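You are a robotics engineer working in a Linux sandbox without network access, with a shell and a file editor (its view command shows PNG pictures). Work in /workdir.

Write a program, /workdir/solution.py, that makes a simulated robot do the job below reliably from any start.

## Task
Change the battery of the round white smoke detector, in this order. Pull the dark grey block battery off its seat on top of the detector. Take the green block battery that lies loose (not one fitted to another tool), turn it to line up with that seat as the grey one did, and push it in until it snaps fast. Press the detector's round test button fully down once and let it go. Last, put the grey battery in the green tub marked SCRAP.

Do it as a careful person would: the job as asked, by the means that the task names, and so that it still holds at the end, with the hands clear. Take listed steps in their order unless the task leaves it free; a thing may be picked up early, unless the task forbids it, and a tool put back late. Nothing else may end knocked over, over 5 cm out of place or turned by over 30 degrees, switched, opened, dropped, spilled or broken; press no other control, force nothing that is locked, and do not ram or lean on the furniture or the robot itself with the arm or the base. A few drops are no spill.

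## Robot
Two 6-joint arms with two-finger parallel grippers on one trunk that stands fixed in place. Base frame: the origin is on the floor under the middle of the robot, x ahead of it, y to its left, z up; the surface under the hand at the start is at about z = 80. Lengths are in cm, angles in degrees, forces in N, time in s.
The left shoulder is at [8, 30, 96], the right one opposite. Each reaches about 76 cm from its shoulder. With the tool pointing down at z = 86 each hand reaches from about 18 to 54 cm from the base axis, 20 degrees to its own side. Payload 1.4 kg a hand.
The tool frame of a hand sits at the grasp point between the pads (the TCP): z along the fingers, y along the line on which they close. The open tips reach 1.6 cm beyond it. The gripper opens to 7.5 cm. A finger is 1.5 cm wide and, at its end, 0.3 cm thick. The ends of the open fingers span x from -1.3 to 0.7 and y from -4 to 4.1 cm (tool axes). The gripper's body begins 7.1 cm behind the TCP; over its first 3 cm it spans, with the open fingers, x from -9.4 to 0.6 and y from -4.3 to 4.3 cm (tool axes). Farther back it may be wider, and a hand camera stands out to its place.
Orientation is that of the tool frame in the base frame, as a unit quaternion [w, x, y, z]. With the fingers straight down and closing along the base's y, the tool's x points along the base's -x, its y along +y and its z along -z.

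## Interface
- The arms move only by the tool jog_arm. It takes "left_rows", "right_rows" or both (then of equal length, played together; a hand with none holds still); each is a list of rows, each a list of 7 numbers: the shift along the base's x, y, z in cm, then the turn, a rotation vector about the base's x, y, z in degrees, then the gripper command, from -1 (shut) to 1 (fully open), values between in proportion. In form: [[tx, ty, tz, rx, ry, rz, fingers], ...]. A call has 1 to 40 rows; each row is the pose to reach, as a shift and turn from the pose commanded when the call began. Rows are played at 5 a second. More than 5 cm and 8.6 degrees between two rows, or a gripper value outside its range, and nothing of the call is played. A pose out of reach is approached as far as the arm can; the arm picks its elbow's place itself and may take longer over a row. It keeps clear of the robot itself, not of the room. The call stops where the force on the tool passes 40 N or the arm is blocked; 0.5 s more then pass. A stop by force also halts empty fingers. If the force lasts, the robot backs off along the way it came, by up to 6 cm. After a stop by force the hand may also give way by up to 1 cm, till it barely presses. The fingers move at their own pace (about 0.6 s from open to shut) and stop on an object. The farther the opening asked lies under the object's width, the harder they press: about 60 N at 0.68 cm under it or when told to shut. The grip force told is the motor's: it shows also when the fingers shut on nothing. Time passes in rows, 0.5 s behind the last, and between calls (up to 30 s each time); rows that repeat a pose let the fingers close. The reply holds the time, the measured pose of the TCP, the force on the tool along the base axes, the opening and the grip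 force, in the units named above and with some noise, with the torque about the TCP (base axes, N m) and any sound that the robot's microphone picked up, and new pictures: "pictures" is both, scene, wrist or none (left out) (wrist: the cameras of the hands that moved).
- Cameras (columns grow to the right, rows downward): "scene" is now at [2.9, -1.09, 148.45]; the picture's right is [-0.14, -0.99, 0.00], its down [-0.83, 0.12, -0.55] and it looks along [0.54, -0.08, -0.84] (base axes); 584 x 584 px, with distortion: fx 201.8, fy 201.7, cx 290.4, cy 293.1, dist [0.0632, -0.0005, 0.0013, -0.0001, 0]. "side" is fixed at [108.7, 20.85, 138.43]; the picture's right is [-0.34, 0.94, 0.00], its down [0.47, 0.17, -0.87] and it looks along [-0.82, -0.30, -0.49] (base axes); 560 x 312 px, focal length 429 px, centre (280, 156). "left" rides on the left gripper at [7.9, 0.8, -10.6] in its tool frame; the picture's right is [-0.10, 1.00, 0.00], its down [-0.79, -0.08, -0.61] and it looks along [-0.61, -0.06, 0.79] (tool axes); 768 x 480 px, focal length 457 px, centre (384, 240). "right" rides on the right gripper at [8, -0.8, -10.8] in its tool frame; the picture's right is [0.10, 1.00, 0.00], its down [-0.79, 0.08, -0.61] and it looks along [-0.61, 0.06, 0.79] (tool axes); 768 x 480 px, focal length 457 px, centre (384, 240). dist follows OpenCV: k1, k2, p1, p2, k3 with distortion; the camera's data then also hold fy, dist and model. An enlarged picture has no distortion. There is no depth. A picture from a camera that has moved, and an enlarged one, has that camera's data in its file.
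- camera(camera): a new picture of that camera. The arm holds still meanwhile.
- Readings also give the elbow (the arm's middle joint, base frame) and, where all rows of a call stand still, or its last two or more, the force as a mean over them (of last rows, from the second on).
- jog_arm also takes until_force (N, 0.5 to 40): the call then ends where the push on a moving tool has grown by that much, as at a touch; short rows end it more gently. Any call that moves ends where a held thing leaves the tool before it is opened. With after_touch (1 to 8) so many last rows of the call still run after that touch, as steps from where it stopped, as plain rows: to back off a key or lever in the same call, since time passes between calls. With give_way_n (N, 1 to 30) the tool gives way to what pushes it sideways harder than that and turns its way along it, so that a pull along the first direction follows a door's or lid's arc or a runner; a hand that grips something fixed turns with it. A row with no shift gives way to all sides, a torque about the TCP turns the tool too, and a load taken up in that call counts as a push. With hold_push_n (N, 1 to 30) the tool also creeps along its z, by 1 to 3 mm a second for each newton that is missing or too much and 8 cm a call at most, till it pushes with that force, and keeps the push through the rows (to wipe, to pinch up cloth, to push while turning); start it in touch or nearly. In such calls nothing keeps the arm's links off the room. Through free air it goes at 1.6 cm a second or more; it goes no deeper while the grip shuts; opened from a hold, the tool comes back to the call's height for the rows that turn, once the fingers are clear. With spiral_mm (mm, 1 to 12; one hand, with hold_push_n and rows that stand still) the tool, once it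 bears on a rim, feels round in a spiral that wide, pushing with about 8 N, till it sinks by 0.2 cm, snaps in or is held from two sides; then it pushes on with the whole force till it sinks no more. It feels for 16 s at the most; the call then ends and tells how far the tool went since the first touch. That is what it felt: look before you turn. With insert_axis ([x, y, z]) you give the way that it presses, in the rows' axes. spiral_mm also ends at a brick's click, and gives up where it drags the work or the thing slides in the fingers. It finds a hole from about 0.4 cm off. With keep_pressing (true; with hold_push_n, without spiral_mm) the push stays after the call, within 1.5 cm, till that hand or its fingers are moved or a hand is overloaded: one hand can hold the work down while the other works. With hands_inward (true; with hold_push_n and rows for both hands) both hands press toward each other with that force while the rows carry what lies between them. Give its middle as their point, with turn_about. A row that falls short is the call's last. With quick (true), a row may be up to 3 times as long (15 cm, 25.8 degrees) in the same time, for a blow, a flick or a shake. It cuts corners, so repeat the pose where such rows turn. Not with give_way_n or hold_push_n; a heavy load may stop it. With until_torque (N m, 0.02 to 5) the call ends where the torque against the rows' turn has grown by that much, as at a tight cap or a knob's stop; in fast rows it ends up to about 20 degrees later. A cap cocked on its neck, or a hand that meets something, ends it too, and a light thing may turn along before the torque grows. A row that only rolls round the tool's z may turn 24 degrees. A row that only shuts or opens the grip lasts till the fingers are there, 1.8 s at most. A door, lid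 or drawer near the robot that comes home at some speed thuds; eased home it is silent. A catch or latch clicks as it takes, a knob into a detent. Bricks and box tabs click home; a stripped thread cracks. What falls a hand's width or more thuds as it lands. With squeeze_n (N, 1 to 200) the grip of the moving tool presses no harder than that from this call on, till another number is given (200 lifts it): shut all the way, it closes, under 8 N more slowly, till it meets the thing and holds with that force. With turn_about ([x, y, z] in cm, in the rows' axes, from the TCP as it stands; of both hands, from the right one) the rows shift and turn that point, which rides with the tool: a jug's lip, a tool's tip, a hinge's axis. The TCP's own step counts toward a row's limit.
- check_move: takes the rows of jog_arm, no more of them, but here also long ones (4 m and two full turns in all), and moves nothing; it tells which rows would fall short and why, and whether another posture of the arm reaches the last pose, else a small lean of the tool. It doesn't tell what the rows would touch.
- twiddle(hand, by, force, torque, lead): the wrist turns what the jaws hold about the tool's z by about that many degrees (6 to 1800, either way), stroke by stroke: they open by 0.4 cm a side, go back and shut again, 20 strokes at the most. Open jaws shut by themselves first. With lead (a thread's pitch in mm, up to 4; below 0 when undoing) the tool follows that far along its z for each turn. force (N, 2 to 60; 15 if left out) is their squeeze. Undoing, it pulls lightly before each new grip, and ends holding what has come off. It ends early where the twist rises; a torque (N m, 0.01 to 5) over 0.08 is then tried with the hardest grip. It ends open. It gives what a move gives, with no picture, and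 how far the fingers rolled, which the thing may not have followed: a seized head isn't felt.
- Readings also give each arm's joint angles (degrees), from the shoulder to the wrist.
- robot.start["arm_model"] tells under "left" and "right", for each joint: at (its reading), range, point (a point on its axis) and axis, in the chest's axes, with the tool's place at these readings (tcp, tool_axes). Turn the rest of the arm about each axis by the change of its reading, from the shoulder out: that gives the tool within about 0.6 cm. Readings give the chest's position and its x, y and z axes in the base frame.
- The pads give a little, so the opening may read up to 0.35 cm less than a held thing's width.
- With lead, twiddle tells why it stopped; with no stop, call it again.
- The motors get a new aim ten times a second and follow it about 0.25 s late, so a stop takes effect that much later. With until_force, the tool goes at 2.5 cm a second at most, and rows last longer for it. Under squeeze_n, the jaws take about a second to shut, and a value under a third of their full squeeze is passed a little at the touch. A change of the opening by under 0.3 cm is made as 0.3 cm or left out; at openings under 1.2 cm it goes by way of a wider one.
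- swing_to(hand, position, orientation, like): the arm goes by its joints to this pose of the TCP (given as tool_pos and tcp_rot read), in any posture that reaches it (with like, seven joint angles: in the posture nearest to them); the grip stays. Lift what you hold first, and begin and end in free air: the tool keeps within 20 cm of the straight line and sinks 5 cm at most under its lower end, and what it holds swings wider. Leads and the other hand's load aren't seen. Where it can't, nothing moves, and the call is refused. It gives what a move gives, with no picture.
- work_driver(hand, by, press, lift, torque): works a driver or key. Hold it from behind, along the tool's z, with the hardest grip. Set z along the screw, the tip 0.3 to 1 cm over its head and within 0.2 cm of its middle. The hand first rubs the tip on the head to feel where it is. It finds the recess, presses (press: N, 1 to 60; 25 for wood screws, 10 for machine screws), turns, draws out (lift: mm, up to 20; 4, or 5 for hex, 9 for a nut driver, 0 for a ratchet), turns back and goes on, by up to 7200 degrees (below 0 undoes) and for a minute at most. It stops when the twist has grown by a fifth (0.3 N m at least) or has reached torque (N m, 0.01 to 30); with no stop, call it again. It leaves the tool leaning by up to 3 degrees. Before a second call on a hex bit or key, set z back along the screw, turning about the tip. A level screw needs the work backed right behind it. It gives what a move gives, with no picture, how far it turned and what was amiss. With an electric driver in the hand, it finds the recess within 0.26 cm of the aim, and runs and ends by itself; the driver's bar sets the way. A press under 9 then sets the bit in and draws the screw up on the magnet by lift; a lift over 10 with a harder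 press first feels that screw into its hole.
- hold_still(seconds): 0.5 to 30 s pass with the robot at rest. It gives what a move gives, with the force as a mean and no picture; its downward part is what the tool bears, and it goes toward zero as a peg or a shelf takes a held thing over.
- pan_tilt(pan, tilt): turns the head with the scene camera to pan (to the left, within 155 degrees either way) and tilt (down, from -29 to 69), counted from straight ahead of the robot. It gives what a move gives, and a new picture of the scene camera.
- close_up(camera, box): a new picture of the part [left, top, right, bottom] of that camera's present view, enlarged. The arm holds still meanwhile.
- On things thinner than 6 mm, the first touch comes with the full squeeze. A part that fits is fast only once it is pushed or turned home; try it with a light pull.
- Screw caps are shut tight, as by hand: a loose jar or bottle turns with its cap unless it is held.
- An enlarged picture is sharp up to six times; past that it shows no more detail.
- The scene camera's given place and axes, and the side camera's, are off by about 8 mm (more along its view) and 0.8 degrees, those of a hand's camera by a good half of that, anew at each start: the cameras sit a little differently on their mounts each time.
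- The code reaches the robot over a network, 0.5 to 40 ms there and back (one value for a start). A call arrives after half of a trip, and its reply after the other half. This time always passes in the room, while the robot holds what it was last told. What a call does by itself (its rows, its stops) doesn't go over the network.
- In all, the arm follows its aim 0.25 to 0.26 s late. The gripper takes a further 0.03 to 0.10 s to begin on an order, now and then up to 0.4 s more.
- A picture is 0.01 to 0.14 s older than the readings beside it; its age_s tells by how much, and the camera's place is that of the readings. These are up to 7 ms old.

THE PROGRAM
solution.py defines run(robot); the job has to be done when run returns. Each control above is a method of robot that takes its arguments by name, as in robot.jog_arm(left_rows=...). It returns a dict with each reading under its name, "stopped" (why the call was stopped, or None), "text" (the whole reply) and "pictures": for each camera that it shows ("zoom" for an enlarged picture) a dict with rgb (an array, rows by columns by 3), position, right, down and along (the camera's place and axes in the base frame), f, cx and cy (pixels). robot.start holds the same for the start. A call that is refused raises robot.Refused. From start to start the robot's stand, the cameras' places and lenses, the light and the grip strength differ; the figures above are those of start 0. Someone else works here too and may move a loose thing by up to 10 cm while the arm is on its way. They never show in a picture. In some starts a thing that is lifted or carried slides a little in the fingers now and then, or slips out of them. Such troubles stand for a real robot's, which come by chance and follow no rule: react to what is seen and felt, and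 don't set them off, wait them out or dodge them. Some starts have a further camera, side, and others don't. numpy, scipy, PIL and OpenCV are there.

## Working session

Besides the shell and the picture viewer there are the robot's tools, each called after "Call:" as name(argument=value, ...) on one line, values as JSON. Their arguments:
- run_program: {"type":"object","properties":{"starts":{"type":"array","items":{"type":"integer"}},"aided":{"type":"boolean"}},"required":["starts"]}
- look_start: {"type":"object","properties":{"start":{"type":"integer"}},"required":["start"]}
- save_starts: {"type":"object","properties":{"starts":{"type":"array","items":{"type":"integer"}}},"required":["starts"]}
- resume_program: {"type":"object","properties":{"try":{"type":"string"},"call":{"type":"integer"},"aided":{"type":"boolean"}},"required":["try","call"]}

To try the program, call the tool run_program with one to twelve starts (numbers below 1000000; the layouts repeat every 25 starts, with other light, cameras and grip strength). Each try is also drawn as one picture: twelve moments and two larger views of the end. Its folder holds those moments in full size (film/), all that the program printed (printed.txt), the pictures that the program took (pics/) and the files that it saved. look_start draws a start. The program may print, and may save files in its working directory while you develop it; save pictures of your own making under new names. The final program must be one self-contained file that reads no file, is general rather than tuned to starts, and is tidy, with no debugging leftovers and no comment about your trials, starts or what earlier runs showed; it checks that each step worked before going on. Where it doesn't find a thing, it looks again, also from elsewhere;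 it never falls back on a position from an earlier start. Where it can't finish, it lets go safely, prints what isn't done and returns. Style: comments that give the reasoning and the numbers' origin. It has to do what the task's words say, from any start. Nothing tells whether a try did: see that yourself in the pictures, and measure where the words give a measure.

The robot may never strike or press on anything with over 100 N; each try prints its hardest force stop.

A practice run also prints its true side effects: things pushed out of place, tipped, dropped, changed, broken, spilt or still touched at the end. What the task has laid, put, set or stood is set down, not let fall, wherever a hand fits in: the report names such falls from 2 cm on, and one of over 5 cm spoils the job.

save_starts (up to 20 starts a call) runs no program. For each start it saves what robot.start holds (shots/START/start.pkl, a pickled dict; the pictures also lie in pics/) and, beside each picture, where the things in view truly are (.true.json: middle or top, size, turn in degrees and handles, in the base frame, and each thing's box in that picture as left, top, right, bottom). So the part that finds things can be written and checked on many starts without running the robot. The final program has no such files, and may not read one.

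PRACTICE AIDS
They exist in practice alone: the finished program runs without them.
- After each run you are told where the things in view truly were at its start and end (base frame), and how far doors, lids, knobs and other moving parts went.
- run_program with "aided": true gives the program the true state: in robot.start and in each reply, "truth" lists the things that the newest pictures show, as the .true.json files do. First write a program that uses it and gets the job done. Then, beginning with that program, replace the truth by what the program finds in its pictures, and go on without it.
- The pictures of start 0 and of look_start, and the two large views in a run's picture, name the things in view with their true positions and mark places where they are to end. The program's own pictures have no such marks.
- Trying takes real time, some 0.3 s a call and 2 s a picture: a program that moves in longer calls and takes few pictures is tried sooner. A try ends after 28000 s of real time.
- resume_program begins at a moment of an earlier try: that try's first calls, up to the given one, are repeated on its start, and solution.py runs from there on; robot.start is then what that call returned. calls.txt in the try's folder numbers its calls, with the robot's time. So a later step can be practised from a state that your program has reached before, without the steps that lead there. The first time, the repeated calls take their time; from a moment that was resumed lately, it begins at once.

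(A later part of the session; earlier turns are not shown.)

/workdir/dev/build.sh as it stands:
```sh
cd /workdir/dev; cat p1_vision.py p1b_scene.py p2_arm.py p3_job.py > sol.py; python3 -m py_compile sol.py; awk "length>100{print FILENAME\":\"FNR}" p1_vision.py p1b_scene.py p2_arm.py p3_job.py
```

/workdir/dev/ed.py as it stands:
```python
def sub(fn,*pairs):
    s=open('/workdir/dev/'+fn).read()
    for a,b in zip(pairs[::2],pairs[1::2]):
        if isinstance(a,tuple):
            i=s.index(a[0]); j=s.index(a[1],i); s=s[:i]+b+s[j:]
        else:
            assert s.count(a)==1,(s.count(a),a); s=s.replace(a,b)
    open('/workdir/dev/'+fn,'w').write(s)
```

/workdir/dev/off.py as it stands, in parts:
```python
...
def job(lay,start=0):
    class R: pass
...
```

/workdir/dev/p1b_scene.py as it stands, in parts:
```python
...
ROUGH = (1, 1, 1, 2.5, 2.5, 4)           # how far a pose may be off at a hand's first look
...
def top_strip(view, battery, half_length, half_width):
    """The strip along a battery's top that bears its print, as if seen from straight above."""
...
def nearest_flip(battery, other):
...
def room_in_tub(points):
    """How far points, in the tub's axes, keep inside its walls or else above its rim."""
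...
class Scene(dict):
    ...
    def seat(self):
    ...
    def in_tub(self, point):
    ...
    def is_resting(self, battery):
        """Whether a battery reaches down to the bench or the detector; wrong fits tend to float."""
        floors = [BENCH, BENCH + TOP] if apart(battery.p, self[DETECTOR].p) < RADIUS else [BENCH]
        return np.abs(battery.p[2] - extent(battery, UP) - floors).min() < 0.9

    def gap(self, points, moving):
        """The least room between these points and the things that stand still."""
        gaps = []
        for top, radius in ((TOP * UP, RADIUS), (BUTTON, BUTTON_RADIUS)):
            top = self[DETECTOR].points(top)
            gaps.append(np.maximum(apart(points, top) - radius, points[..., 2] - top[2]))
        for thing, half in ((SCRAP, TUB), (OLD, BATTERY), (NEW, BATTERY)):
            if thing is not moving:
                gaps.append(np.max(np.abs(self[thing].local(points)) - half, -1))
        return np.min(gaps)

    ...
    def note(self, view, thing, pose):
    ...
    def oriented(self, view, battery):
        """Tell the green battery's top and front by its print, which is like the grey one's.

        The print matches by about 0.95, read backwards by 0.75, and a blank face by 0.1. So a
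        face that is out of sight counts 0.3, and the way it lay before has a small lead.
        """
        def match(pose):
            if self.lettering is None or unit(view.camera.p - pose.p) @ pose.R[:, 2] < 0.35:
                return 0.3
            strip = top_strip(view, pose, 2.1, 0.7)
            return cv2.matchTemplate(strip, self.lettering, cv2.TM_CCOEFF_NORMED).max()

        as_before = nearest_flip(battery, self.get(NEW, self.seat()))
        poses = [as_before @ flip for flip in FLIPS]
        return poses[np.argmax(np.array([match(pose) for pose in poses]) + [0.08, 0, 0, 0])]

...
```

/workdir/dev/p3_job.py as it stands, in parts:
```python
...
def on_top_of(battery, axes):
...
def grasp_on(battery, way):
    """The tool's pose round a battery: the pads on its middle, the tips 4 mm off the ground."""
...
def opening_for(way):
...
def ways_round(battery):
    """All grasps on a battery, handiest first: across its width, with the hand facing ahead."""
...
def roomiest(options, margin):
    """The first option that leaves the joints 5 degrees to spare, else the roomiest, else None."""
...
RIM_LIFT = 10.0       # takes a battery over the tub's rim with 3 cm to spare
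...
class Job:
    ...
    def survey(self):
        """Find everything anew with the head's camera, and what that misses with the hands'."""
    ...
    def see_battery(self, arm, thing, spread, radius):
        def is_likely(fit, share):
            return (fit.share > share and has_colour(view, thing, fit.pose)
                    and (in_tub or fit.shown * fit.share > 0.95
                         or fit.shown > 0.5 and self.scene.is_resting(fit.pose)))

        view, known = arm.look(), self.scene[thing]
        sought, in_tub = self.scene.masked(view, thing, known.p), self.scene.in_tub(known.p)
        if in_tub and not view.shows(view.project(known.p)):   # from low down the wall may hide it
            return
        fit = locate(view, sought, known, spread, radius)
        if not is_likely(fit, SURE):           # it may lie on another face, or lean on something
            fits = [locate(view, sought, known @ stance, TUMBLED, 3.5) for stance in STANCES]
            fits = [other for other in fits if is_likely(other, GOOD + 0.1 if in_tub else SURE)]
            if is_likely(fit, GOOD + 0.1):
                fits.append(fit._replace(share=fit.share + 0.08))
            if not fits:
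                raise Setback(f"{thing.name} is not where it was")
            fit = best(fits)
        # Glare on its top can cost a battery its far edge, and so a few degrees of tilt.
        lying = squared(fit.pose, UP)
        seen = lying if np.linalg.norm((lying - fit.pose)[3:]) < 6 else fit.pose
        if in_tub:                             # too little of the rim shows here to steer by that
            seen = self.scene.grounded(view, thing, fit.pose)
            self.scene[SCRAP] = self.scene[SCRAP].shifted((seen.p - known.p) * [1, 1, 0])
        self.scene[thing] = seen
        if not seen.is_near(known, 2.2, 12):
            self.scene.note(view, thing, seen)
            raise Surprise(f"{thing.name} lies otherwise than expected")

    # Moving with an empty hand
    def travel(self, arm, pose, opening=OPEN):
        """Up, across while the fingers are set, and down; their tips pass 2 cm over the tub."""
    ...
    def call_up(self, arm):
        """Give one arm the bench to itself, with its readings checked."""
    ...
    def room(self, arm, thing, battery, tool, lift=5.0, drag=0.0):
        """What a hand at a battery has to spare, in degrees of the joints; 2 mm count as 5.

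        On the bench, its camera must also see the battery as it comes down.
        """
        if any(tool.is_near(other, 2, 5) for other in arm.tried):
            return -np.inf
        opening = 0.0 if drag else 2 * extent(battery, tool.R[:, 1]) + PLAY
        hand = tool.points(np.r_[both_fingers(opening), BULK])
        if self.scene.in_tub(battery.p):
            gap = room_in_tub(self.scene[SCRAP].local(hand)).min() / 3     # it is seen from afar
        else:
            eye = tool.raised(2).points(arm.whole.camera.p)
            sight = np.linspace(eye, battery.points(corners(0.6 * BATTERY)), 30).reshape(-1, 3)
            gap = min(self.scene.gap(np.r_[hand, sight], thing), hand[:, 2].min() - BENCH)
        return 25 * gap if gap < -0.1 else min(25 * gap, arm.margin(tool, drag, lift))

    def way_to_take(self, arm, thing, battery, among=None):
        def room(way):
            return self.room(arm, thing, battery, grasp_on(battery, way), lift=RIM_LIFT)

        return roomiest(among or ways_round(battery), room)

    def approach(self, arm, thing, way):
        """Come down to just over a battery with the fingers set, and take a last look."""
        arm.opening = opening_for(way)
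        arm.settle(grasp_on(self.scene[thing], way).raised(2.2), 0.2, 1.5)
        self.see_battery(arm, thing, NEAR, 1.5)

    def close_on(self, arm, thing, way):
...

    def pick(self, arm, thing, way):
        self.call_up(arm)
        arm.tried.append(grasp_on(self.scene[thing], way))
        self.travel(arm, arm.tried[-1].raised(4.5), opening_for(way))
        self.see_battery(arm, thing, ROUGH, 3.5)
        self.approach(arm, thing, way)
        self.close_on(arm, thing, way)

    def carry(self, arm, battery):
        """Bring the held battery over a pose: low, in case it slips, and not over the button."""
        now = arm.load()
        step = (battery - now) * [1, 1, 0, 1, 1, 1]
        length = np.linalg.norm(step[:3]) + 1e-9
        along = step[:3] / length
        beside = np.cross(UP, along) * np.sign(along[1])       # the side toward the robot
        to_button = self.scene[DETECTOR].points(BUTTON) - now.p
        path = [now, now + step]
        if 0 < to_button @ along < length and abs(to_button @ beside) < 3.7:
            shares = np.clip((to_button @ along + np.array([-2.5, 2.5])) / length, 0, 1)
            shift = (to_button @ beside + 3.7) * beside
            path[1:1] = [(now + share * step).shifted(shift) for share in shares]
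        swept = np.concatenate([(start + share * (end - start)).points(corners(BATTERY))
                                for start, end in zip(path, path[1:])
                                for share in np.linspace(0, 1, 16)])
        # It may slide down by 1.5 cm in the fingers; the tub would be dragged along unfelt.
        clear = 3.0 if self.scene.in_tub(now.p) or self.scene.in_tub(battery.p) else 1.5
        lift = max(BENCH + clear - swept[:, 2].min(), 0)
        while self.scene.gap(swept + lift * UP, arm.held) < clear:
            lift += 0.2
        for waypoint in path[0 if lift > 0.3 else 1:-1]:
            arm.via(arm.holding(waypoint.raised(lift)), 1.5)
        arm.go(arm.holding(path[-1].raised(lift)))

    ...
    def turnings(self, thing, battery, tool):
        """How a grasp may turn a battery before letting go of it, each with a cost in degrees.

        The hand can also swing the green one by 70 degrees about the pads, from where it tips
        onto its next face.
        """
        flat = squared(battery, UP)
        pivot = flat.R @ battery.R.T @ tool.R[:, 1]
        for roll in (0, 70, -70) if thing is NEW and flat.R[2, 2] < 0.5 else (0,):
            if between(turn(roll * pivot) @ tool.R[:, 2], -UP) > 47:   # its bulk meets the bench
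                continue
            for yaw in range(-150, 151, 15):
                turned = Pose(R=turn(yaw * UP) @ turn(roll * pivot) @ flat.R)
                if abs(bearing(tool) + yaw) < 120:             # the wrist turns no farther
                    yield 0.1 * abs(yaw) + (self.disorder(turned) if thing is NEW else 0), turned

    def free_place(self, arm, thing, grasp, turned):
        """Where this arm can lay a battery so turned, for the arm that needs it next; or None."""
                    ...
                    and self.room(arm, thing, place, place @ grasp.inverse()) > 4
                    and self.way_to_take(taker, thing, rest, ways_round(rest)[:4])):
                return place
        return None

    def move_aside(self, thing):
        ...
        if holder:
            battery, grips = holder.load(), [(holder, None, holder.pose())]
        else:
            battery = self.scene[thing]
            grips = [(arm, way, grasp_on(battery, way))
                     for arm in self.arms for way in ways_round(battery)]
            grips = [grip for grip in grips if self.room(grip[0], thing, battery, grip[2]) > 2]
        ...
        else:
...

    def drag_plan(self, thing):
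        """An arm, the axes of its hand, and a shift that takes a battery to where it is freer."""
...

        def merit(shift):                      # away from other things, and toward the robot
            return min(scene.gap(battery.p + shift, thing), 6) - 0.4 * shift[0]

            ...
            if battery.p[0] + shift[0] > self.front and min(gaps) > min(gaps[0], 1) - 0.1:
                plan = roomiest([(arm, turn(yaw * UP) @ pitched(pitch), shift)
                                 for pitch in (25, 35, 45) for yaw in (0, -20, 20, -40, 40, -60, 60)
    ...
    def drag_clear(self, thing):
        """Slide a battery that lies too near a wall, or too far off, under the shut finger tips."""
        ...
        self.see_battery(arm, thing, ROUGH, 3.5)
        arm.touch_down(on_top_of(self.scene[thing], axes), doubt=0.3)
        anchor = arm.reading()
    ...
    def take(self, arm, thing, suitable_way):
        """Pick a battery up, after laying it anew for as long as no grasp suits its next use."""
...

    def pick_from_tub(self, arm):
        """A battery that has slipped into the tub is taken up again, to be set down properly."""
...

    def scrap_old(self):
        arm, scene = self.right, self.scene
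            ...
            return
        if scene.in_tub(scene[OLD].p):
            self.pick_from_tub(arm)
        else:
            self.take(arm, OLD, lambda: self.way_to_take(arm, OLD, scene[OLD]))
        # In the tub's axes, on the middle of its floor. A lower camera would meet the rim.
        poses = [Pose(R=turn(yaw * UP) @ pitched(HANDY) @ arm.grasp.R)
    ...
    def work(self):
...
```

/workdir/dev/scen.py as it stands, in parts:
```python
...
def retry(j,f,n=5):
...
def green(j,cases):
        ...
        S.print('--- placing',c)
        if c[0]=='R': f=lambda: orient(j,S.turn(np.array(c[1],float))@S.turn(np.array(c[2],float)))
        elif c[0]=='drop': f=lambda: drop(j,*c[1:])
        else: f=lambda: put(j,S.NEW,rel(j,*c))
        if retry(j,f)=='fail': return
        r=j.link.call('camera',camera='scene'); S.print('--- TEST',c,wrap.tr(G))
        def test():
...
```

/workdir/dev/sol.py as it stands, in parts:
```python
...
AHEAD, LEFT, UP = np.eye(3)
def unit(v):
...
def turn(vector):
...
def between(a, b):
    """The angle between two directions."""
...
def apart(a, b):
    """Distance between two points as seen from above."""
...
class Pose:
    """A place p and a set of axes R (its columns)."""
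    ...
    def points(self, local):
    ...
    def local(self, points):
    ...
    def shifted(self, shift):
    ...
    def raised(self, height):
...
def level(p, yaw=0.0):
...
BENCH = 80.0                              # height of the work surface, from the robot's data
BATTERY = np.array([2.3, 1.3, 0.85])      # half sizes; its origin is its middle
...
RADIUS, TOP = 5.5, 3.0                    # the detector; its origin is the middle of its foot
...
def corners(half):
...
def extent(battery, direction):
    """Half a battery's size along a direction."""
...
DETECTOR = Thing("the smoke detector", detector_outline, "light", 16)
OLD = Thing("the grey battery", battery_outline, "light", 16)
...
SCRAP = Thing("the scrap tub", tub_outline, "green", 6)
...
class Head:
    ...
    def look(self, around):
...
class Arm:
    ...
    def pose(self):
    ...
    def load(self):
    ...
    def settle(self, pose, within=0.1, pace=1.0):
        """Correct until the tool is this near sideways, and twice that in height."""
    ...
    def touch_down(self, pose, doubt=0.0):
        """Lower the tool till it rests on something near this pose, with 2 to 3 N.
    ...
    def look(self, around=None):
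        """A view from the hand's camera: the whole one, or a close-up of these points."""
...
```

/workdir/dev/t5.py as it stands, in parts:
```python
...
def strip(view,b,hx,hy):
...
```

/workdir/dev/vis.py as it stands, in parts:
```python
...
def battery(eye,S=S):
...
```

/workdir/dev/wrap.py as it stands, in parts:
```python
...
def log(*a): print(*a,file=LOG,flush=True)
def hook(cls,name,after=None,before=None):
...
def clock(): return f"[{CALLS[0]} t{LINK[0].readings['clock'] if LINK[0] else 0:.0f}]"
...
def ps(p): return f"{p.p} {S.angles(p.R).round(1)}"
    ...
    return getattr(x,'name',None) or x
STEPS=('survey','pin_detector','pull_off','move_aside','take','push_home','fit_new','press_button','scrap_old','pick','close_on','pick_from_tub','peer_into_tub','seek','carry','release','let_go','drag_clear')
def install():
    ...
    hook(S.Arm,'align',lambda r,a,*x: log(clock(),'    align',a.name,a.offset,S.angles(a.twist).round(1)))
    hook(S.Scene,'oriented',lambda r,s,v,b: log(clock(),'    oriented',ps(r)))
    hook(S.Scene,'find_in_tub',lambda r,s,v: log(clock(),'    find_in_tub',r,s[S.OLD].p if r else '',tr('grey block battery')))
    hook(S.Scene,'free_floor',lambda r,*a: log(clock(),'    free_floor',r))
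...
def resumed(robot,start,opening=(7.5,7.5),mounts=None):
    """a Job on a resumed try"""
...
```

View /workdir/view/a.jpg

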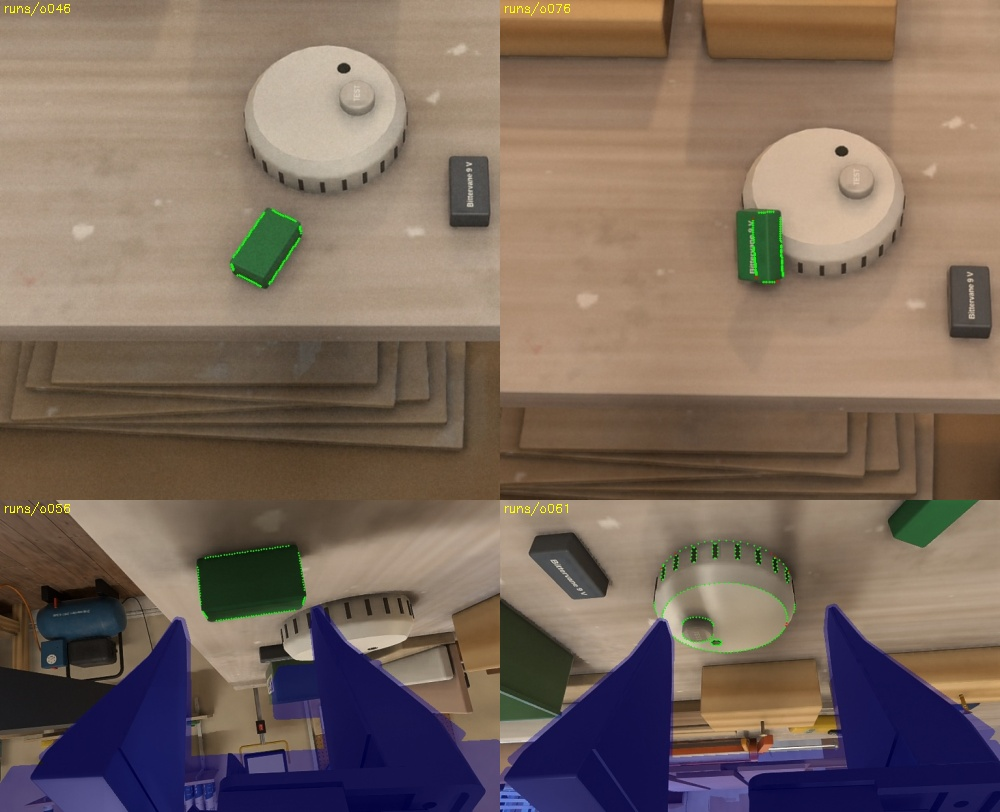

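```bash
cd /workdir/dev; cat > /tmp/e.py <<'E'
from ed import sub
sub('p1b_scene.py','''        The print matches by about 0.95, read backwards by 0.75, and a blank face by 0.1. So a
        face that is out of sight counts 0.3, and the way it lay before has a small lead.
''','''        The print matches by about 0.95, read backwards by 0.75; a blank face lacks its contrast.
        So a face that is out of sight counts 0.3, and the way it lay before has a small lead.
''','''            return cv2.matchTemplate(strip, self.lettering, cv2.TM_CCOEFF_NORMED).max()
''','''            contrast = min(2.5 * strip.std() / self.lettering.std(), 1)
            return contrast * cv2.matchTemplate(strip, self.lettering, cv2.TM_CCOEFF_NORMED).max()
''','''        """Whether a battery reaches down to the bench or the detector; wrong fits tend to float."""
        floors = [BENCH, BENCH + TOP] if apart(battery.p, self[DETECTOR].p) < RADIUS else [BENCH]
        return np.abs(battery.p[2] - extent(battery, UP) - floors).min() < 0.9
''','''        """Whether a battery reaches down to the bench or the detector; wrong fits tend to float."""
        support = TOP if apart(battery.p, self[DETECTOR].p) < RADIUS + 1.5 else 0.0
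        return -0.9 < battery.p[2] - extent(battery, UP) - BENCH < support + 0.9
''')
sub('p3_job.py','''            self.scene.note(view, thing, seen)
''','''            self.scene.note(view, thing, seen)
            del arm.tried[-1:]                 # that pose was not at fault
''','''            sight = np.linspace(eye, battery.points(corners(0.6 * BATTERY)), 30).reshape(-1, 3)
''','''            sight = np.concatenate(np.linspace(eye, battery.points(corners(0.6 * BATTERY)))[:-6])
''','''        onto its next face.
''','''        onto its next face; but not so far as to stand it on end.
''','''            if between(turn(roll * pivot) @ tool.R[:, 2], -UP) > 47:   # its bulk meets the bench
                continue
            for yaw in range(-150, 151, 15):
                turned = Pose(R=turn(yaw * UP) @ turn(roll * pivot) @ flat.R)
''','''            swing = turn(roll * pivot)
            too_low = between(swing @ tool.R[:, 2], -UP) > 47          # its bulk meets the bench
            if too_low or roll and abs((swing @ flat.R)[2, 0]) > 0.5:
                continue
            for yaw in range(-150, 151, 15):
                turned = Pose(R=turn(yaw * UP) @ swing @ flat.R)
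''')
sub('wrap.py',"    hook(S.Scene,'oriented',lambda r,s,v,b: log(clock(),'    oriented',ps(r)))\n",
"""    def sc(s,v,p):
        if s.lettering is None or S.unit(v.camera.p-p.p)@p.R[:,2]<.35: return '-'
        t=S.top_strip(v,p,2.1,.7); return f"{cv2.matchTemplate(t,s.lettering,cv2.TM_CCOEFF_NORMED).max():.2f}*{t.std()/s.lettering.std():.2f}"
    hook(S.Scene,'oriented',lambda r,s,v,b: log(clock(),'    oriented',ps(r),[sc(s,v,r@f) for f in S.FLIPS]))
""")
open('wrap.py','a').write('''
def letter(j):
    """take the print from the parked grey battery"""
    j.survey(); p=j.scene[S.OLD]; v=j.head.look(p.p+S.corners(np.array([11.,15,1])))
    j.scene.lettering=S.top_strip(v,S.nearest_flip(p,j.scene.seat()),1.75,.4)
''')
E
PYTHONPATH=. python3 /tmp/e.py; sh build.sh; OMP_NUM_THREADS=1 timeout 550 python3 t15.py | tr '\n' ';'; grep -n "TEST ('drop', -4, 4" ../runs/054_start55/log.txt; cd ..
cat > solution.py <<'E'
import sys; sys.path.insert(0,'/workdir/dev')
import wrap, scen, numpy as np
from wrap import S
def main(robot):
    j=wrap.resumed(robot,55); j.scene[S.OLD]=S.level((42,-10,80.85)); wrap.letter(j); j.scene.pop(S.NEW)
    scen.green(j,[None,('drop',-4.2,4.2,3.6,-40),('drop',-5,2,3.4),('drop',0,5.3,3.4)])
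    j.work()
def run(robot): wrap.run(robot,main)
E
python3 - <<'E'
s=open('/workdir/dev/scen.py').read()
s=s.replace("        if c[0]=='R':","        if c is None: f=lambda:0\n        elif c[0]=='R':").replace("        if retry(j,f)=='fail': return\n        r=j","        if c and retry(j,f)=='fail': return\n        r=j")
open('/workdir/dev/scen.py','w').write(s)
E
```

```text
0 side   2 2 1 2 2 2 5s;0 side2  1 1 2 2 1 2 5s;0 down   2 2 2 3 2 3 7s;0 end    2 1 1 2 2 1 5s;0 end2   1 2 2 1 3 2 11s;0 flat   0 0 1 0 1 1 2s;1 side   2 2 1 2 2 2 5s;1 side2  1 1 2 2 1 2 6s;1 down   2 2 2 3 2 3 6s;1 end    2 1 1 2 2 1 4s;1 end2   1 2 2 1 2 2 12s;1 flat   0 0 1 0 1 1 3s;2 side   2 2 1 2 2 2 5s;2 side2  1 1 2 2 1 2 6s;2 down   2 2 2 3 2 3 7s;2 end    2 1 1 2 2 1 5s;2 end2   1 2 2 1 2 2 8s;2 flat   0 0 1 0 1 1 4s;3 side   2 2 1 2 2 2 5s;3 side2  1 1 2 2 1 2 6s;3 down   2 2 2 3 2 3 7s;3 end    2 1 1 2 2 1 5s;3 end2   1 2 2 1 3 2 11s;3 flat   0 0 1 0 1 1 4s;237:[276 t342] >> --- TEST ('drop', -4, 4, 3.6) [45.5, 4.2, 82.6] y3.0 t52
```

Call:
save_starts(starts=[55])

```text
shots/55: start.pkl, pics/000_scene.true.json, pics/000_right.true.json, pics/000_left.true.json, pics/000_side.true.json
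```

Call:
resume_program(try="054_start55", call=276, aided=true)

```text
start 55: the program ran to its end; ended at 1105 s after 647 calls; force stops 0; side effects: none; picture: runs/056_start55/film.png
truly, at the start (base frame, cm): smoke detector middle [50.0, 0.0, 81.5], turned 0.0 degrees; smoke detector test button middle [50.0, -2.2, 83.4], slid to -0.0 (shut 0.0, open 0.4); grey block battery middle [50.0, 2.0, 83.9], turned 0.0 degrees; green offcut tub middle [52.0, -28.0, 83.5], turned -90.0 degrees; pipe offcut middle [49.2, -31.0, 81.1], turned -81.0 degrees; pipe offcut middle [49.2, -24.0, 81.1], turned -90.0 degrees; pipe offcut middle [52.2, -30.9, 81.1], turned -63.0 degrees; pipe offcut middle [52.2, -23.9, 81.1], turned -72.0 degrees; pipe offcut middle [55.2, -23.9, 81.1], turned -54.0 degrees; green block battery middle [50.0, 13.0, 80.8], turned 0.0 degrees; fixing batten middle [68.0, 27.0, 82.2], turned -90.0 degrees; skirting sample middle [67.5, -26.0, 85.9], turned -90.0 degrees; oak moulding middle [67.0, -49.0, 84.0], turned -90.0 degrees; stud offcut middle [68.0, 2.0, 83.1], turned -90.0 degrees; fluted dowel middle [81.0, -30.0, 85.2], slid to 0.0 (shut 0.0, open 2.5); claw hammer middle [80.8, 21.3, 81.6], turned -90.0 degrees
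truly, at the end (base frame, cm): smoke detector middle [50.2, -0.4, 81.5], turned 1.0 degrees; smoke detector test button middle [50.3, -2.6, 83.4], slid to -0.0 (shut 0.0, open 0.4); grey block battery middle [55.2, -28.4, 81.2], turned -2.0 degrees; green offcut tub middle [52.0, -28.0, 83.5], turned -90.0 degrees; pipe offcut middle [49.2, -31.0, 81.2], turned -81.0 degrees; pipe offcut middle [52.2, -30.9, 81.2], turned -63.0 degrees; pipe offcut middle [49.2, -24.0, 81.2], turned -90.0 degrees; pipe offcut middle [52.2, -23.9, 81.2], turned -72.0 degrees; pipe offcut middle [55.9, -22.8, 81.2], turned -52.0 degrees; oak moulding middle [67.0, -49.0, 84.0], turned -90.0 degrees; fixing batten middle [68.0, 27.0, 82.2], turned -90.0 degrees; skirting sample middle [67.5, -26.0, 85.9], turned -90.0 degrees; sunk screw head middle [68.0, 17.0, 84.4], turned to -0.0 degrees (shut 0.0, open 360.0); green block battery middle [50.2, 1.6, 83.9], turned 0.0 degrees
truly, parts that move: smoke detector test button slides from 0 (shut) to 4 (open) mm: -0 at the start, -0 to 4 on the way, -0 at the end; fluted dowel slides from 0 (shut) to 25 (open) mm: 0 at the start, 0 to 0 on the way, 0 at the end; left screw head turns from 0 (shut) to 360 (open) degrees: -0 at the start, -0 to -0 on the way, -0 at the end; middle screw head turns from 0 (shut) to 360 (open) degrees: -0 at the start, -0 to -0 on the way, -0 at the end; sunk screw head turns from 0 (shut) to 360 (open) degrees: -0 at the start, -0 to -0 on the way, -0 at the end; proud nail slides from 0 (shut) to 16 (open) mm: 0 at the start, 0 to 0 on the way, 0 at the end; middle screw slides from 0 (shut) to 22 (open) mm: -0 at the start, -0 to -0 on the way, -0 at the end; left screw slides from 0 (shut) to 22 (open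) mm: -0 at the start, -0 to -0 on the way, -0 at the end
--- placing None
--- TEST None [45.5, 4.2, 82.6] y3.0 t52
setback: the right hand finds nothing to rest on
--- HELD [42.3, 13.9, 80.9] y20.0 t0
--- OK [43.8, 13.8, 80.8] y0.0 t0 det [50.1, 0.1, 81.5] y0.0 t0
--- placing ('drop', -4.2, 4.2, 3.6, -40)
--- TEST ('drop', -4.2, 4.2, 3.6, -40) [44.7, 4.3, 82.2] y-51.0 t46
setback: the green battery is not where it was
setback: the green battery lies otherwise than expected
--- HELD [42.6, 13.6, 80.9] y-8.0 t0
--- OK [44.0, 13.6, 80.8] y-1.0 t0 det [50.1, 0.0, 81.5] y0.0 t0
--- placing ('drop', -5, 2, 3.4)
--- TEST ('drop', -5, 2, 3.4) [42.7, 1.8, 82.3] y166.0 t90
--- HELD [42.6, 13.6, 80.9] y45.0 t0
--- OK [43.7, 13.8, 80.8] y0.0 t0 det [50.1, 0.0, 81.5] y0.0 t0
--- placing ('drop', 0, 5.3, 3.4)
--- TEST ('drop', 0, 5.3, 3.4) [49.4, 9.2, 80.8] y11.0 t180
--- HELD [42.7, 18.8, 80.9] y-6.0 t0
--- OK [43.9, 13.4, 80.8] y0.0 t0 det [50.2, -0.4, 81.5] y0.0 t0
done: pull off the grey battery
done: snap in the green battery
done: press the test button
done: put the grey battery in the tub
```

```bash
cd /workdir; grep -e oriented -e '>>' -e reach -e FAILED -e drag_plan runs/056_start55/log.txt | sed 's/  */ /g' | cut -c1-170 | head -48
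```

```text
[8 t348] oriented [44.63 3.77 82.3 ] [ 67.1 70.7 -67.1] ['-', '-', '-', '-']
[9 t348] >> --- placing None
[10 t348] >> --- TEST None [45.5, 4.2, 82.6] y3.0 t52
[15 t348] oriented [44.63 3.77 82.3 ] [ 67. 70.7 -67. ] ['-', '-', '-', '-']
[15 t348] take ['left', 'the green battery', <bound method Job.way_to_fit of <sol.Job object at 0x7fc8719aa270>>]
[15 t348] drag_plan right -0.0 25.0 [-2.5 4.33 0. ]
[31 t375] >> setback: the right hand finds nothing to rest on
[38 t383] oriented [44.8 6.73 81.3 ] [ -10.9 121.9 -121.9] ['-', '-', '-', '-']
[38 t383] take ['left', 'the green battery', <bound method Job.way_to_fit of <sol.Job object at 0x7fc8719aa270>>]
[70 t423] oriented [41.38 13.76 81.3 ] [-88.9 16.4 -16.4] ['-', '-', '-', '-']
[99 t461] oriented [42.12 18.91 80.85] [179.7 -10.9 -0. ] ['-', '-', '0.15*0.03', '0.14*0.06']
[130 t500] oriented [42.12 18.52 81.3 ] [-89.8 6.4 -6.4] ['-', '-', '-', '-']
[162 t540] oriented [42.14 18.98 80.85] [ 0. 0. 171.] ['0.99*0.76', '0.77*0.76', '-', '-']
[196 t583] oriented [41.68 13.83 80.85] [ 0. 0. 20.] ['0.99*0.77', '0.77*0.76', '-', '-']
[206 t597] >> --- HELD [42.3, 13.9, 80.9] y20.0 t0
[228 t617] oriented [43.16 13.73 80.85] [-0. 0. 0.3] ['0.97*0.76', '0.77*0.76', '-', '-']
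[228 t617] >> --- OK [43.8, 13.8, 80.8] y0.0 t0 det [50.1, 0.1, 81.5] y0.0 t0
[228 t617] >> --- placing ('drop', -4.2, 4.2, 3.6, -40)
[233 t617] oriented [43.17 13.72 80.85] [ 0. -0. -0.1] ['0.98*0.74', '0.76*0.74', '-', '-']
[233 t617] take ['left', 'the green battery', <bound method Job.way_to_fit of <sol.Job object at 0x7fc8719aa270>>]
[249 t640] >> --- TEST ('drop', -4.2, 4.2, 3.6, -40) [44.7, 4.3, 82.2] y-51.0 t46
[264 t653] oriented [44.34 4.27 80.85] [ 0. -0. -50.4] ['0.72*0.80', '0.68*0.80', '-', '-']
[265 t658] take ['left', 'the green battery', <bound method Job.way_to_fit of <sol.Job object at 0x7fc8719aa270>>]
[265 t658] drag_plan right 20.0 25.0 [-2.5 4.33 0. ]
[271 t668] >> setback: the green battery is not where it was
[282 t682] oriented [44.08 4.57 80.85] [ 0. 0. -50.6] ['0.77*0.85', '0.68*0.84', '-', '-']
[283 t684] take ['left', 'the green battery', <bound method Job.way_to_fit of <sol.Job object at 0x7fc8719aa270>>]
[289 t693] oriented [43.84 4.71 82.46] [-12.3 -27.2 -50.7] ['0.75*0.85', '0.55*0.84', '-', '-']
[289 t693] >> setback: the green battery lies otherwise than expected
[289 t693] take ['left', 'the green battery', <bound method Job.way_to_fit of <sol.Job object at 0x7fc8719aa270>>]
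[318 t724] oriented [42.02 13.46 80.85] [-0. 0. -7.6] ['0.97*0.76', '0.78*0.76', '-', '-']
[333 t742] >> --- HELD [42.6, 13.6, 80.9] y-8.0 t0
[353 t760] oriented [43.38 13.57 80.85] [-0. 0. -0.5] ['0.97*0.75', '0.77*0.75', '-', '-']
[353 t760] >> --- OK [44.0, 13.6, 80.8] y-1.0 t0 det [50.1, 0.0, 81.5] y0.0 t0
[353 t760] >> --- placing ('drop', -5, 2, 3.4)
[358 t760] oriented [43.37 13.56 80.85] [-0. 0. -0.7] ['0.96*0.75', '0.77*0.75', '-', '-']
[358 t760] take ['left', 'the green battery', <bound method Job.way_to_fit of <sol.Job object at 0x7fc8719aa270>>]
[373 t782] >> --- TEST ('drop', -5, 2, 3.4) [42.7, 1.8, 82.3] y166.0 t90
[381 t786] oriented [41.9 2.02 82.3 ] [-12. -89.4 -12. ] ['0.91*0.67', '0.84*0.66', '-', '-']
[381 t786] take ['left', 'the green battery', <bound method Job.way_to_fit of <sol.Job object at 0x7fc8719aa270>>]
[411 t825] oriented [41.93 13.62 80.85] [-0. 0. 44.9] ['0.98*0.77', '0.77*0.77', '-', '-']
[422 t841] >> --- HELD [42.6, 13.6, 80.9] y45.0 t0
[443 t860] oriented [43.11 13.73 80.85] [-0. 0. -0.4] ['0.99*0.74', '0.78*0.74', '-', '-']
[443 t860] >> --- OK [43.7, 13.8, 80.8] y0.0 t0 det [50.1, 0.0, 81.5] y0.0 t0
[443 t860] >> --- placing ('drop', 0, 5.3, 3.4)
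[448 t860] oriented [43.11 13.73 80.85] [-0. 0. -0.2] ['0.98*0.75', '0.78*0.75', '-', '-']
[448 t860] take ['left', 'the green battery', <bound method Job.way_to_fit of <sol.Job object at 0x7fc8719aa270>>]
[465 t885] >> --- TEST ('drop', 0, 5.3, 3.4) [49.4, 9.2, 80.8] y11.0 t180
```

```bash
cd /workdir; cat dev/exp_resume10.py; cp dev/exp_resume10.py solution.py; cp dev/sol.py dev/sol_v4.py
```

```text
import sys; sys.path.insert(0,'/workdir/dev')
import wrap, numpy as np
from wrap import S
S.SETBACKS=5
def main(robot):
    j=wrap.resumed(robot,10,(7.5,0)); arm=j.right
    arm.offset=np.array([0.95,-0.93,-0.97]); arm.twist=S.turn(np.array([-6.4,1.1,-1.]))
    j.snapped=j.pressed=True
    j.scene[S.OLD]=S.level((43.5,-4.8,80.85))
    j.work()
def run(robot): wrap.run(robot,main)
```

Call:
resume_program(try="023_start10", call=144, aided=true)

```text
start 10: the program ran to its end; ended at 249 s after 66 calls; force stops 0; side effects: old cell was dropped, not set down; grey block battery was let fall 8 cm into its place; picture: runs/057_start10/film.png
truly, at the start (base frame, cm): smoke detector middle [45.0, 5.0, 81.5], turned 0.0 degrees; smoke detector test button middle [45.0, 2.8, 83.4], slid to -0.0 (shut 0.0, open 0.4); grey block battery middle [45.0, 7.0, 83.9], turned 0.0 degrees; green offcut tub middle [47.0, -23.0, 83.5], turned -90.0 degrees; green block battery middle [45.0, 18.0, 80.8], turned 0.0 degrees; pipe offcut middle [44.2, -26.0, 81.1], turned -81.0 degrees; pipe offcut middle [47.2, -25.9, 81.1], turned -63.0 degrees; pipe offcut middle [44.2, -19.0, 81.1], turned -90.0 degrees; pipe offcut middle [47.2, -18.9, 81.1], turned -72.0 degrees; pipe offcut middle [50.2, -18.9, 81.1], turned -54.0 degrees; fixing batten middle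 [63.0, 32.0, 82.2], turned -90.0 degrees; stud offcut middle [63.0, 7.0, 83.1], turned -90.0 degrees; skirting sample middle [62.5, -21.0, 85.9], turned -90.0 degrees; oak moulding middle [62.0, -44.0, 84.0], turned -90.0 degrees; claw hammer middle [75.8, 26.3, 81.6], turned -90.0 degrees; drill driver chuck middle [78.7, 41.0, 100.7], turned to -0.0 degrees (shut 0.0, open 360.0)
truly, at the end (base frame, cm): smoke detector middle [45.0, 5.1, 81.5], turned 1.0 degrees; smoke detector test button middle [45.0, 2.9, 83.4], slid to -0.0 (shut 0.0, open 0.4); grey block battery middle [45.4, -15.4, 81.2], turned 3.0 degrees; green offcut tub middle [47.0, -23.0, 83.5], turned -90.0 degrees; pipe offcut middle [44.2, -26.0, 81.2], turned -81.0 degrees; pipe offcut middle [47.2, -25.9, 81.2], turned -63.0 degrees; pipe offcut middle [45.1, -20.3, 81.1], turned -91.0 degrees; pipe offcut middle [47.2, -19.4, 81.1], turned -72.0 degrees; pipe offcut middle [50.2, -18.9, 81.2], turned -54.0 degrees; fixing batten middle [63.0, 32.0, 82.2], turned -90.0 degrees; oak moulding middle [62.0, -44.0, 84.0], turned -90.0 degrees; green block battery middle [45.0, 7.1, 83.9], turned 0.0 degrees; sunk screw head middle [63.0, 22.0, 84.4], turned to -0.0 degrees (shut 0.0, open 360.0); skirting sample middle [62.5, -21.0, 85.9], turned -90.0 degrees
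truly, parts that move: smoke detector test button slides from 0 (shut) to 4 (open) mm: -0 at the start, -0 to 4 on the way, -0 at the end; drill driver chuck turns from 0 (shut) to 360 (open) degrees: -0 at the start, -0 to -0 on the way, -0 at the end; glue gun trigger slides from 0 (shut) to 12 (open) mm: -0 at the start, -0 to -0 on the way, -0 at the end; glue gun switch turns from -8 (shut) to 8 (open) degrees: -8 at the start, -8 to -8 on the way, -8 at the end; fluted dowel slides from 0 (shut) to 25 (open) mm: 0 at the start, 0 to 0 on the way, 0 at the end; left screw head turns from 0 (shut) to 360 (open) degrees: -0 at the start, -0 to -0 on the way, -0 at the end; middle screw head turns from 0 (shut) to 360 (open) degrees: -0 at the start, -0 to -0 on the way, -0 at the end; sunk screw head turns from 0 (shut) to 360 (open) degrees: -0 at the start, -0 to -0 on the way, -0 at the end
done: pull off the grey battery
done: snap in the green battery
done: press the test button
setback: the grey battery fell into the tub, where the fingers cannot get at it
setback: the grey battery fell into the tub, where the fingers cannot get at it
setback: the grey battery fell into the tub, where the fingers cannot get at it
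setback: the grey battery fell into the tub, where the fingers cannot get at it
setback: the grey battery fell into the tub, where the fingers cannot get at it
NOT DONE: put the grey battery in the tub
```

```bash
cd /workdir; sed 's/  */ /g; s/ battery//' runs/057_start10/log.txt | cut -c1-170 | grep -v -e mount -e parklag | head -32; ls runs/057_start10/*.jpg | wc -l; grep -e '] pick_from' -e close_on -e 'settle' runs/033_start10/log.txt | cut -c1-160
```

```text
[1 t173] let_go []
[1 t173] survey []
[4 t177] above smoke detector 0.86/1.00 [45.42 5.64 80. ] [0. 0. 1.] | true [45.0, 5.1, 81.5] y1.0 t0 o001
[5 t177] above scrap tub 1.00/1.00 [ 47.53 -22.87 83.5 ] [0. 0. 0.3] | true [47.0, -23.0, 83.5] y-90.0 t0 o002
[6 t177] above grey 0.35/1.00 [45.43 -0.56 82.3 ] [ 61. 74.2 -61. ] | true [45.4, -15.4, 81.2] y3.0 t180 o003
[7 t177] locate grey 0.76/1.00 [66.64 17.28 81.7 ] [ 2.5 -13.2 -3.1] d [ 0.6 -0.2 0.6 2.4 -13. -2.7] | true [45.4, -15.4, 81.2] y3.0 t180 o004
[7 t177] above grey 0.76/1.00 [67.45 17.5 80.85] [ 0. 0. -3.2] | true [45.4, -15.4, 81.2] y3.0 t180 o005
[8 t177] locate grey 0.68/1.00 [66.42 17.45 81.01] [ 0.4 -9.6 -1.9] d [-0.1 0. -0.1 0.4 -9.4 -1.5] | true [45.4, -15.4, 81.2] y3.0 t180 o006
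[8 t177] above grey 0.68/1.00 [66.57 17.49 80.85] [ 0. 0. -1.9] | true [45.4, -15.4, 81.2] y3.0 t180 o007
[9 t177] above grey 1.00/1.00 [45.46 7.67 83.85] [0. 0. 0.4] | true [45.4, -15.4, 81.2] y3.0 t180 o008
[10 t177] above grey 1.00/1.00 [45.47 7.67 83.85] [0. 0. 0.5] | true [45.4, -15.4, 81.2] y3.0 t180 o009
[10 t177] peer_into_tub []
[12 t187] locate scrap tub 1.00/0.33 [ 48.3 -24.04 83.52] [-0.8 -0.2 -1.4] d [ 0.8 -1.2 0. -0.8 -0.3 -1.7] | true [47.0, -23.0, 83.5] y-90.0 t0 o010
[12 t187] align right [ 0.99 -1.07 -0.88] [-5.6 1.3 -1. ]
[12 t187] locate grey 1.00/0.53 [ 47. -16.68 81.24] [ 0.3 -3.2 1.6] d [-0. 0.1 0.2 -0.4 -3.5 1.7] | true [45.4, -15.4, 81.2] y3.0 t180 o011
[12 t187] locate grey 0.88/0.67 [ 46.89 -17.12 80.98] [86.8 3.8 -5. ] d [-0. 0. -0.1 -3. 5.1 -0.6] | true [45.4, -15.4, 81.2] y3.0 t180 o012
[12 t187] locate grey 1.00/0.53 [ 47. -16.68 81.25] [ 0. -3.7 1.8] d [-0. 0.2 0.2 -0.2 -3.9 -8.2] | true [45.4, -15.4, 81.2] y3.0 t180 o013
[12 t187] locate grey 0.92/0.65 [ 46.9 -17.12 80.98] [86.8 3.9 -4.8] d [ -0.1 -0.1 -0.1 -3.8 5. -10.5] | true [45.4, -15.4, 81.2] y3.0 t180 o014
[12 t187] find_in_tub True [ 46.89 -16.97 81.6 ] [45.4, -15.4, 81.2] y3.0 t180
[14 t192] above green 1.00/1.00 [45.46 7.68 83.85] [ 0. -0. 0.5] | true [45.0, 7.1, 83.9] y0.0 t0 o015
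[14 t192] oriented [45.46 7.68 83.85] [ 0. -0. 0.5] ['-', '-', '-', '-']
[14 t192] >> done: pull off the grey
[14 t192] let_go []
[14 t192] fit_new []
[14 t192] >> done: snap in the green
[14 t192] let_go []
[14 t192] press_button []
[14 t192] >> done: press the test button
[14 t192] let_go []
[14 t192] scrap_old []
[14 t192] pick_from_tub ['right']
[14 t192] >> setback: the grey fell into the tub, where the fingers cannot get at it
83
[15 t192] pick_from_tub ['right']
[18 t199]    settle r [0.2] [ 47.   -17.22  89.9 ] err [ 0.02  0.03  0.03  0.24 -0.2  -0.17] F [0.7, -1.2, 1.2] w 5.96
[19 t201]    settle r [0.2, 1.5] [ 46.81 -17.25  84.28] err [-0.17  0.   -0.29 -0.1   0.45 -0.2 ] F [0.3, 0.0, 0.8] w 5.96
[20 t201] close_on ['right', 'the grey battery', (0, 1, -15)]
[26 t207]    settle r [0.12] [ 46.98 -16.34  82.68] err [ 0.43  0.36  0.31  1.55 -1.12  0.1 ] F [2.7, -0.1, 3.2] w 5.99
[32 t218]    settle r [0.15] [ 51.07 -23.95  85.12] err [-0.03  0.05  0.01 -0.09 -0.18  0.11] F [0.3, 0.0, 1.4] w 4.51
```

```bash
cd /workdir/dev; cat > /tmp/e.py <<'E'
from ed import sub
sub('p1b_scene.py','''        """The least room between these points and the things that stand still."""
        gaps = []
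''','''        """The least room between these points and the things that stand still."""
        gaps = []
''')
s=open('p3_job.py').read()
def cut(a,b,new):
    global s
    i=s.index(a); j=s.index(b,i); s=s[:i]+new+s[j:]
cut('    def way_to_take(self','    def approach(self','''    def way_to_take(self, arm, thing, battery, handiest=None):
        """A grasp that also lifts a battery over the tub's rim; or None.

        In the tub, fingers that lean back would come down on other scrap with their broad fronts.
        """
        ways = [way for way in ways_round(battery)[:handiest]
                if way.pitch >= 0 or not self.scene.in_tub(battery.p)]
        return roomiest(ways, lambda way: self.room(arm, thing, battery, grasp_on(battery, way),
                                                    lift=RIM_LIFT))

    def come_over(self, arm, thing, tool_at, opening):
        """Stop above the tool's pose at a battery, and see where that battery truly lies."""
        arm.tried.append(tool_at(self.scene[thing]))
        if self.scene.in_tub(self.scene[thing].p):
            self.travel(arm, arm.tried[-1] @ Pose((-1.5, 0, -9)))
            self.see_battery(arm, thing, ROUGH, 2)
            arm.opening = opening
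            arm.settle(tool_at(self.scene[thing]).raised(7.5), 0.2)    # the tips just over the rim
        else:
            self.call_up(arm)
            self.travel(arm, tool_at(self.scene[thing]).raised(4.5), opening)
            self.see_battery(arm, thing, ROUGH, 3.5)

''')
cut('    def pick(self','    def carry(self','''    def pick(self, arm, thing, way):
        self.come_over(arm, thing, lambda battery: grasp_on(battery, way), opening_for(way))
        self.approach(arm, thing, way)
        self.close_on(arm, thing, way)

''')
s=s.replace("self.way_to_take(taker, thing, rest, ways_round(rest)[:4])","self.way_to_take(taker, thing, rest, handiest=4)")
s=s.replace('''            battery, grips = holder.load(), [(holder, None, holder.pose())]
        else:
''','''            battery, grips = holder.load(), [(holder, None, holder.pose())]
        elif self.scene.in_tub(self.scene[thing].p):
            return self.drag_clear(thing)
        else:
''')
cut('''        def merit(shift): ''','''                plan = roomiest([(arm, turn''','''        def gap(points):
            if scene.in_tub(battery.p):
                return room_in_tub(scene[SCRAP].local(points)).min()
            return scene.gap(points, thing)

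        def merit(shift):                      # away from other things, and toward the robot
            return min(gap(battery.p + shift), 6) - 0.4 * shift[0]

        scene, battery = self.scene, self.scene[thing]
        body = battery.points(corners(BATTERY))
        body = np.linspace(body[:, None], body, 5).reshape(-1, 3)
        shifts = [length * turn(yaw * UP) @ AHEAD for yaw in range(0, 360, 30) for length in (3, 5)]
        for shift in sorted(shifts, key=merit, reverse=True):
            gaps = [gap(body + share * shift) for share in np.linspace(0, 1, 8)]
            if battery.p[0] + shift[0] > self.front and min(gaps) > min(gaps[0], 1) - 0.1:
''')
cut('''        self.call_up(arm)
        arm.tried.append(on_top_of''','''        arm.touch_down(on_top_of''','''        self.come_over(arm, thing, lambda battery: on_top_of(battery, axes), 0.0)
''')
cut('    def pick_from_tub(self','    def scrap_old(self','')
cut('''        if scene.in_tub(scene[OLD].p):
            self.pick_from_tub''','''        # In the tub's axes''','''        # One that has slipped into the tub is taken up again too, to be set down properly.
        self.take(arm, OLD, lambda: self.way_to_take(arm, OLD, scene[OLD]))
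''')
open('p3_job.py','w').write(s)
sub('wrap.py',"'pick_from_tub',","")
E
PYTHONPATH=. python3 /tmp/e.py; sh build.sh; cat > t16.py <<'E'
"""offline: map of the tub: . grasp, d drag then grasp, D drag then none, X nothing"""
from off import *
from multiprocessing import Pool
def one(a):
    lay,yaw,x=a; j,d=job(lay); row=''
    for y in np.arange(8,-8.1,-2):
        b=S.level(d+(2+x,-28+y,1.15),yaw); j.scene[S.OLD]=b
        if S.room_in_tub(j.scene[S.SCRAP].local(b.points(S.corners(S.BATTERY)))).min()<-.3: row+=' '; continue
        if j.way_to_take(j.right,S.OLD,b): row+='.'; continue
        try:
            arm,ax,sh=j.drag_plan(S.OLD); row+='d' if j.way_to_take(j.right,S.OLD,b.shifted(sh)) else 'D'
        except S.Setback: row+='X'
    return row
if __name__=='__main__':
  xs=(5,4,2,0,-2,-4,-5)
  with Pool() as p:
    for yaw in (0,45,90):
        R=p.map(one,[(lay,yaw,x) for x in xs for lay in (0,1,2)])
        print('yaw',yaw)
        for i,x in enumerate(xs): print(f'{x:4d}',*R[3*i:3*i+3],sep=' | ',flush=True)
E
OMP_NUM_THREADS=1 timeout 560 python3 t16.py
```

```text
yaw 0
   5 |           |           |          
   4 | dd.....dd | dd.....dd | dd.....dd
   2 | dd.....dd | dd.....dd | dd.....dd
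   0 | ......... | ......... | .........
  -2 | dd.....dd | dd.....dd | dd.....dd
  -4 | XX.....XX | XX.....XX | XX.....XX
  -5 |           |           |          
yaw 45
   5 |           |           |          
   4 |  ddddddd  |  ddddddd  |  ddddddd 
   2 |  ......d  |  ......d  |  ......d 
   0 |  ......d  |  ......d  |  ......d 
  -2 |  d.....d  |  d.....d  |  d.....d 
  -4 |  XXXXXXX  |  XXXXXXX  |  XXXXXXX 
  -5 |           |           |          
yaw 90
   5 |  ddddddd  |  ddddddd  |  ddddddd 
   4 |  d.....d  |  d.....d  |  d.....d 
   2 |  .......  |  .......  |  ....... 
   0 |  .......  |  .......  |  ....... 
  -2 |  .......  |  .......  |  ....... 
  -4 |  X.....X  |  X.....X  |  X.....X 
  -5 |  X.....X  |  X.....X  |  X.....X 
```

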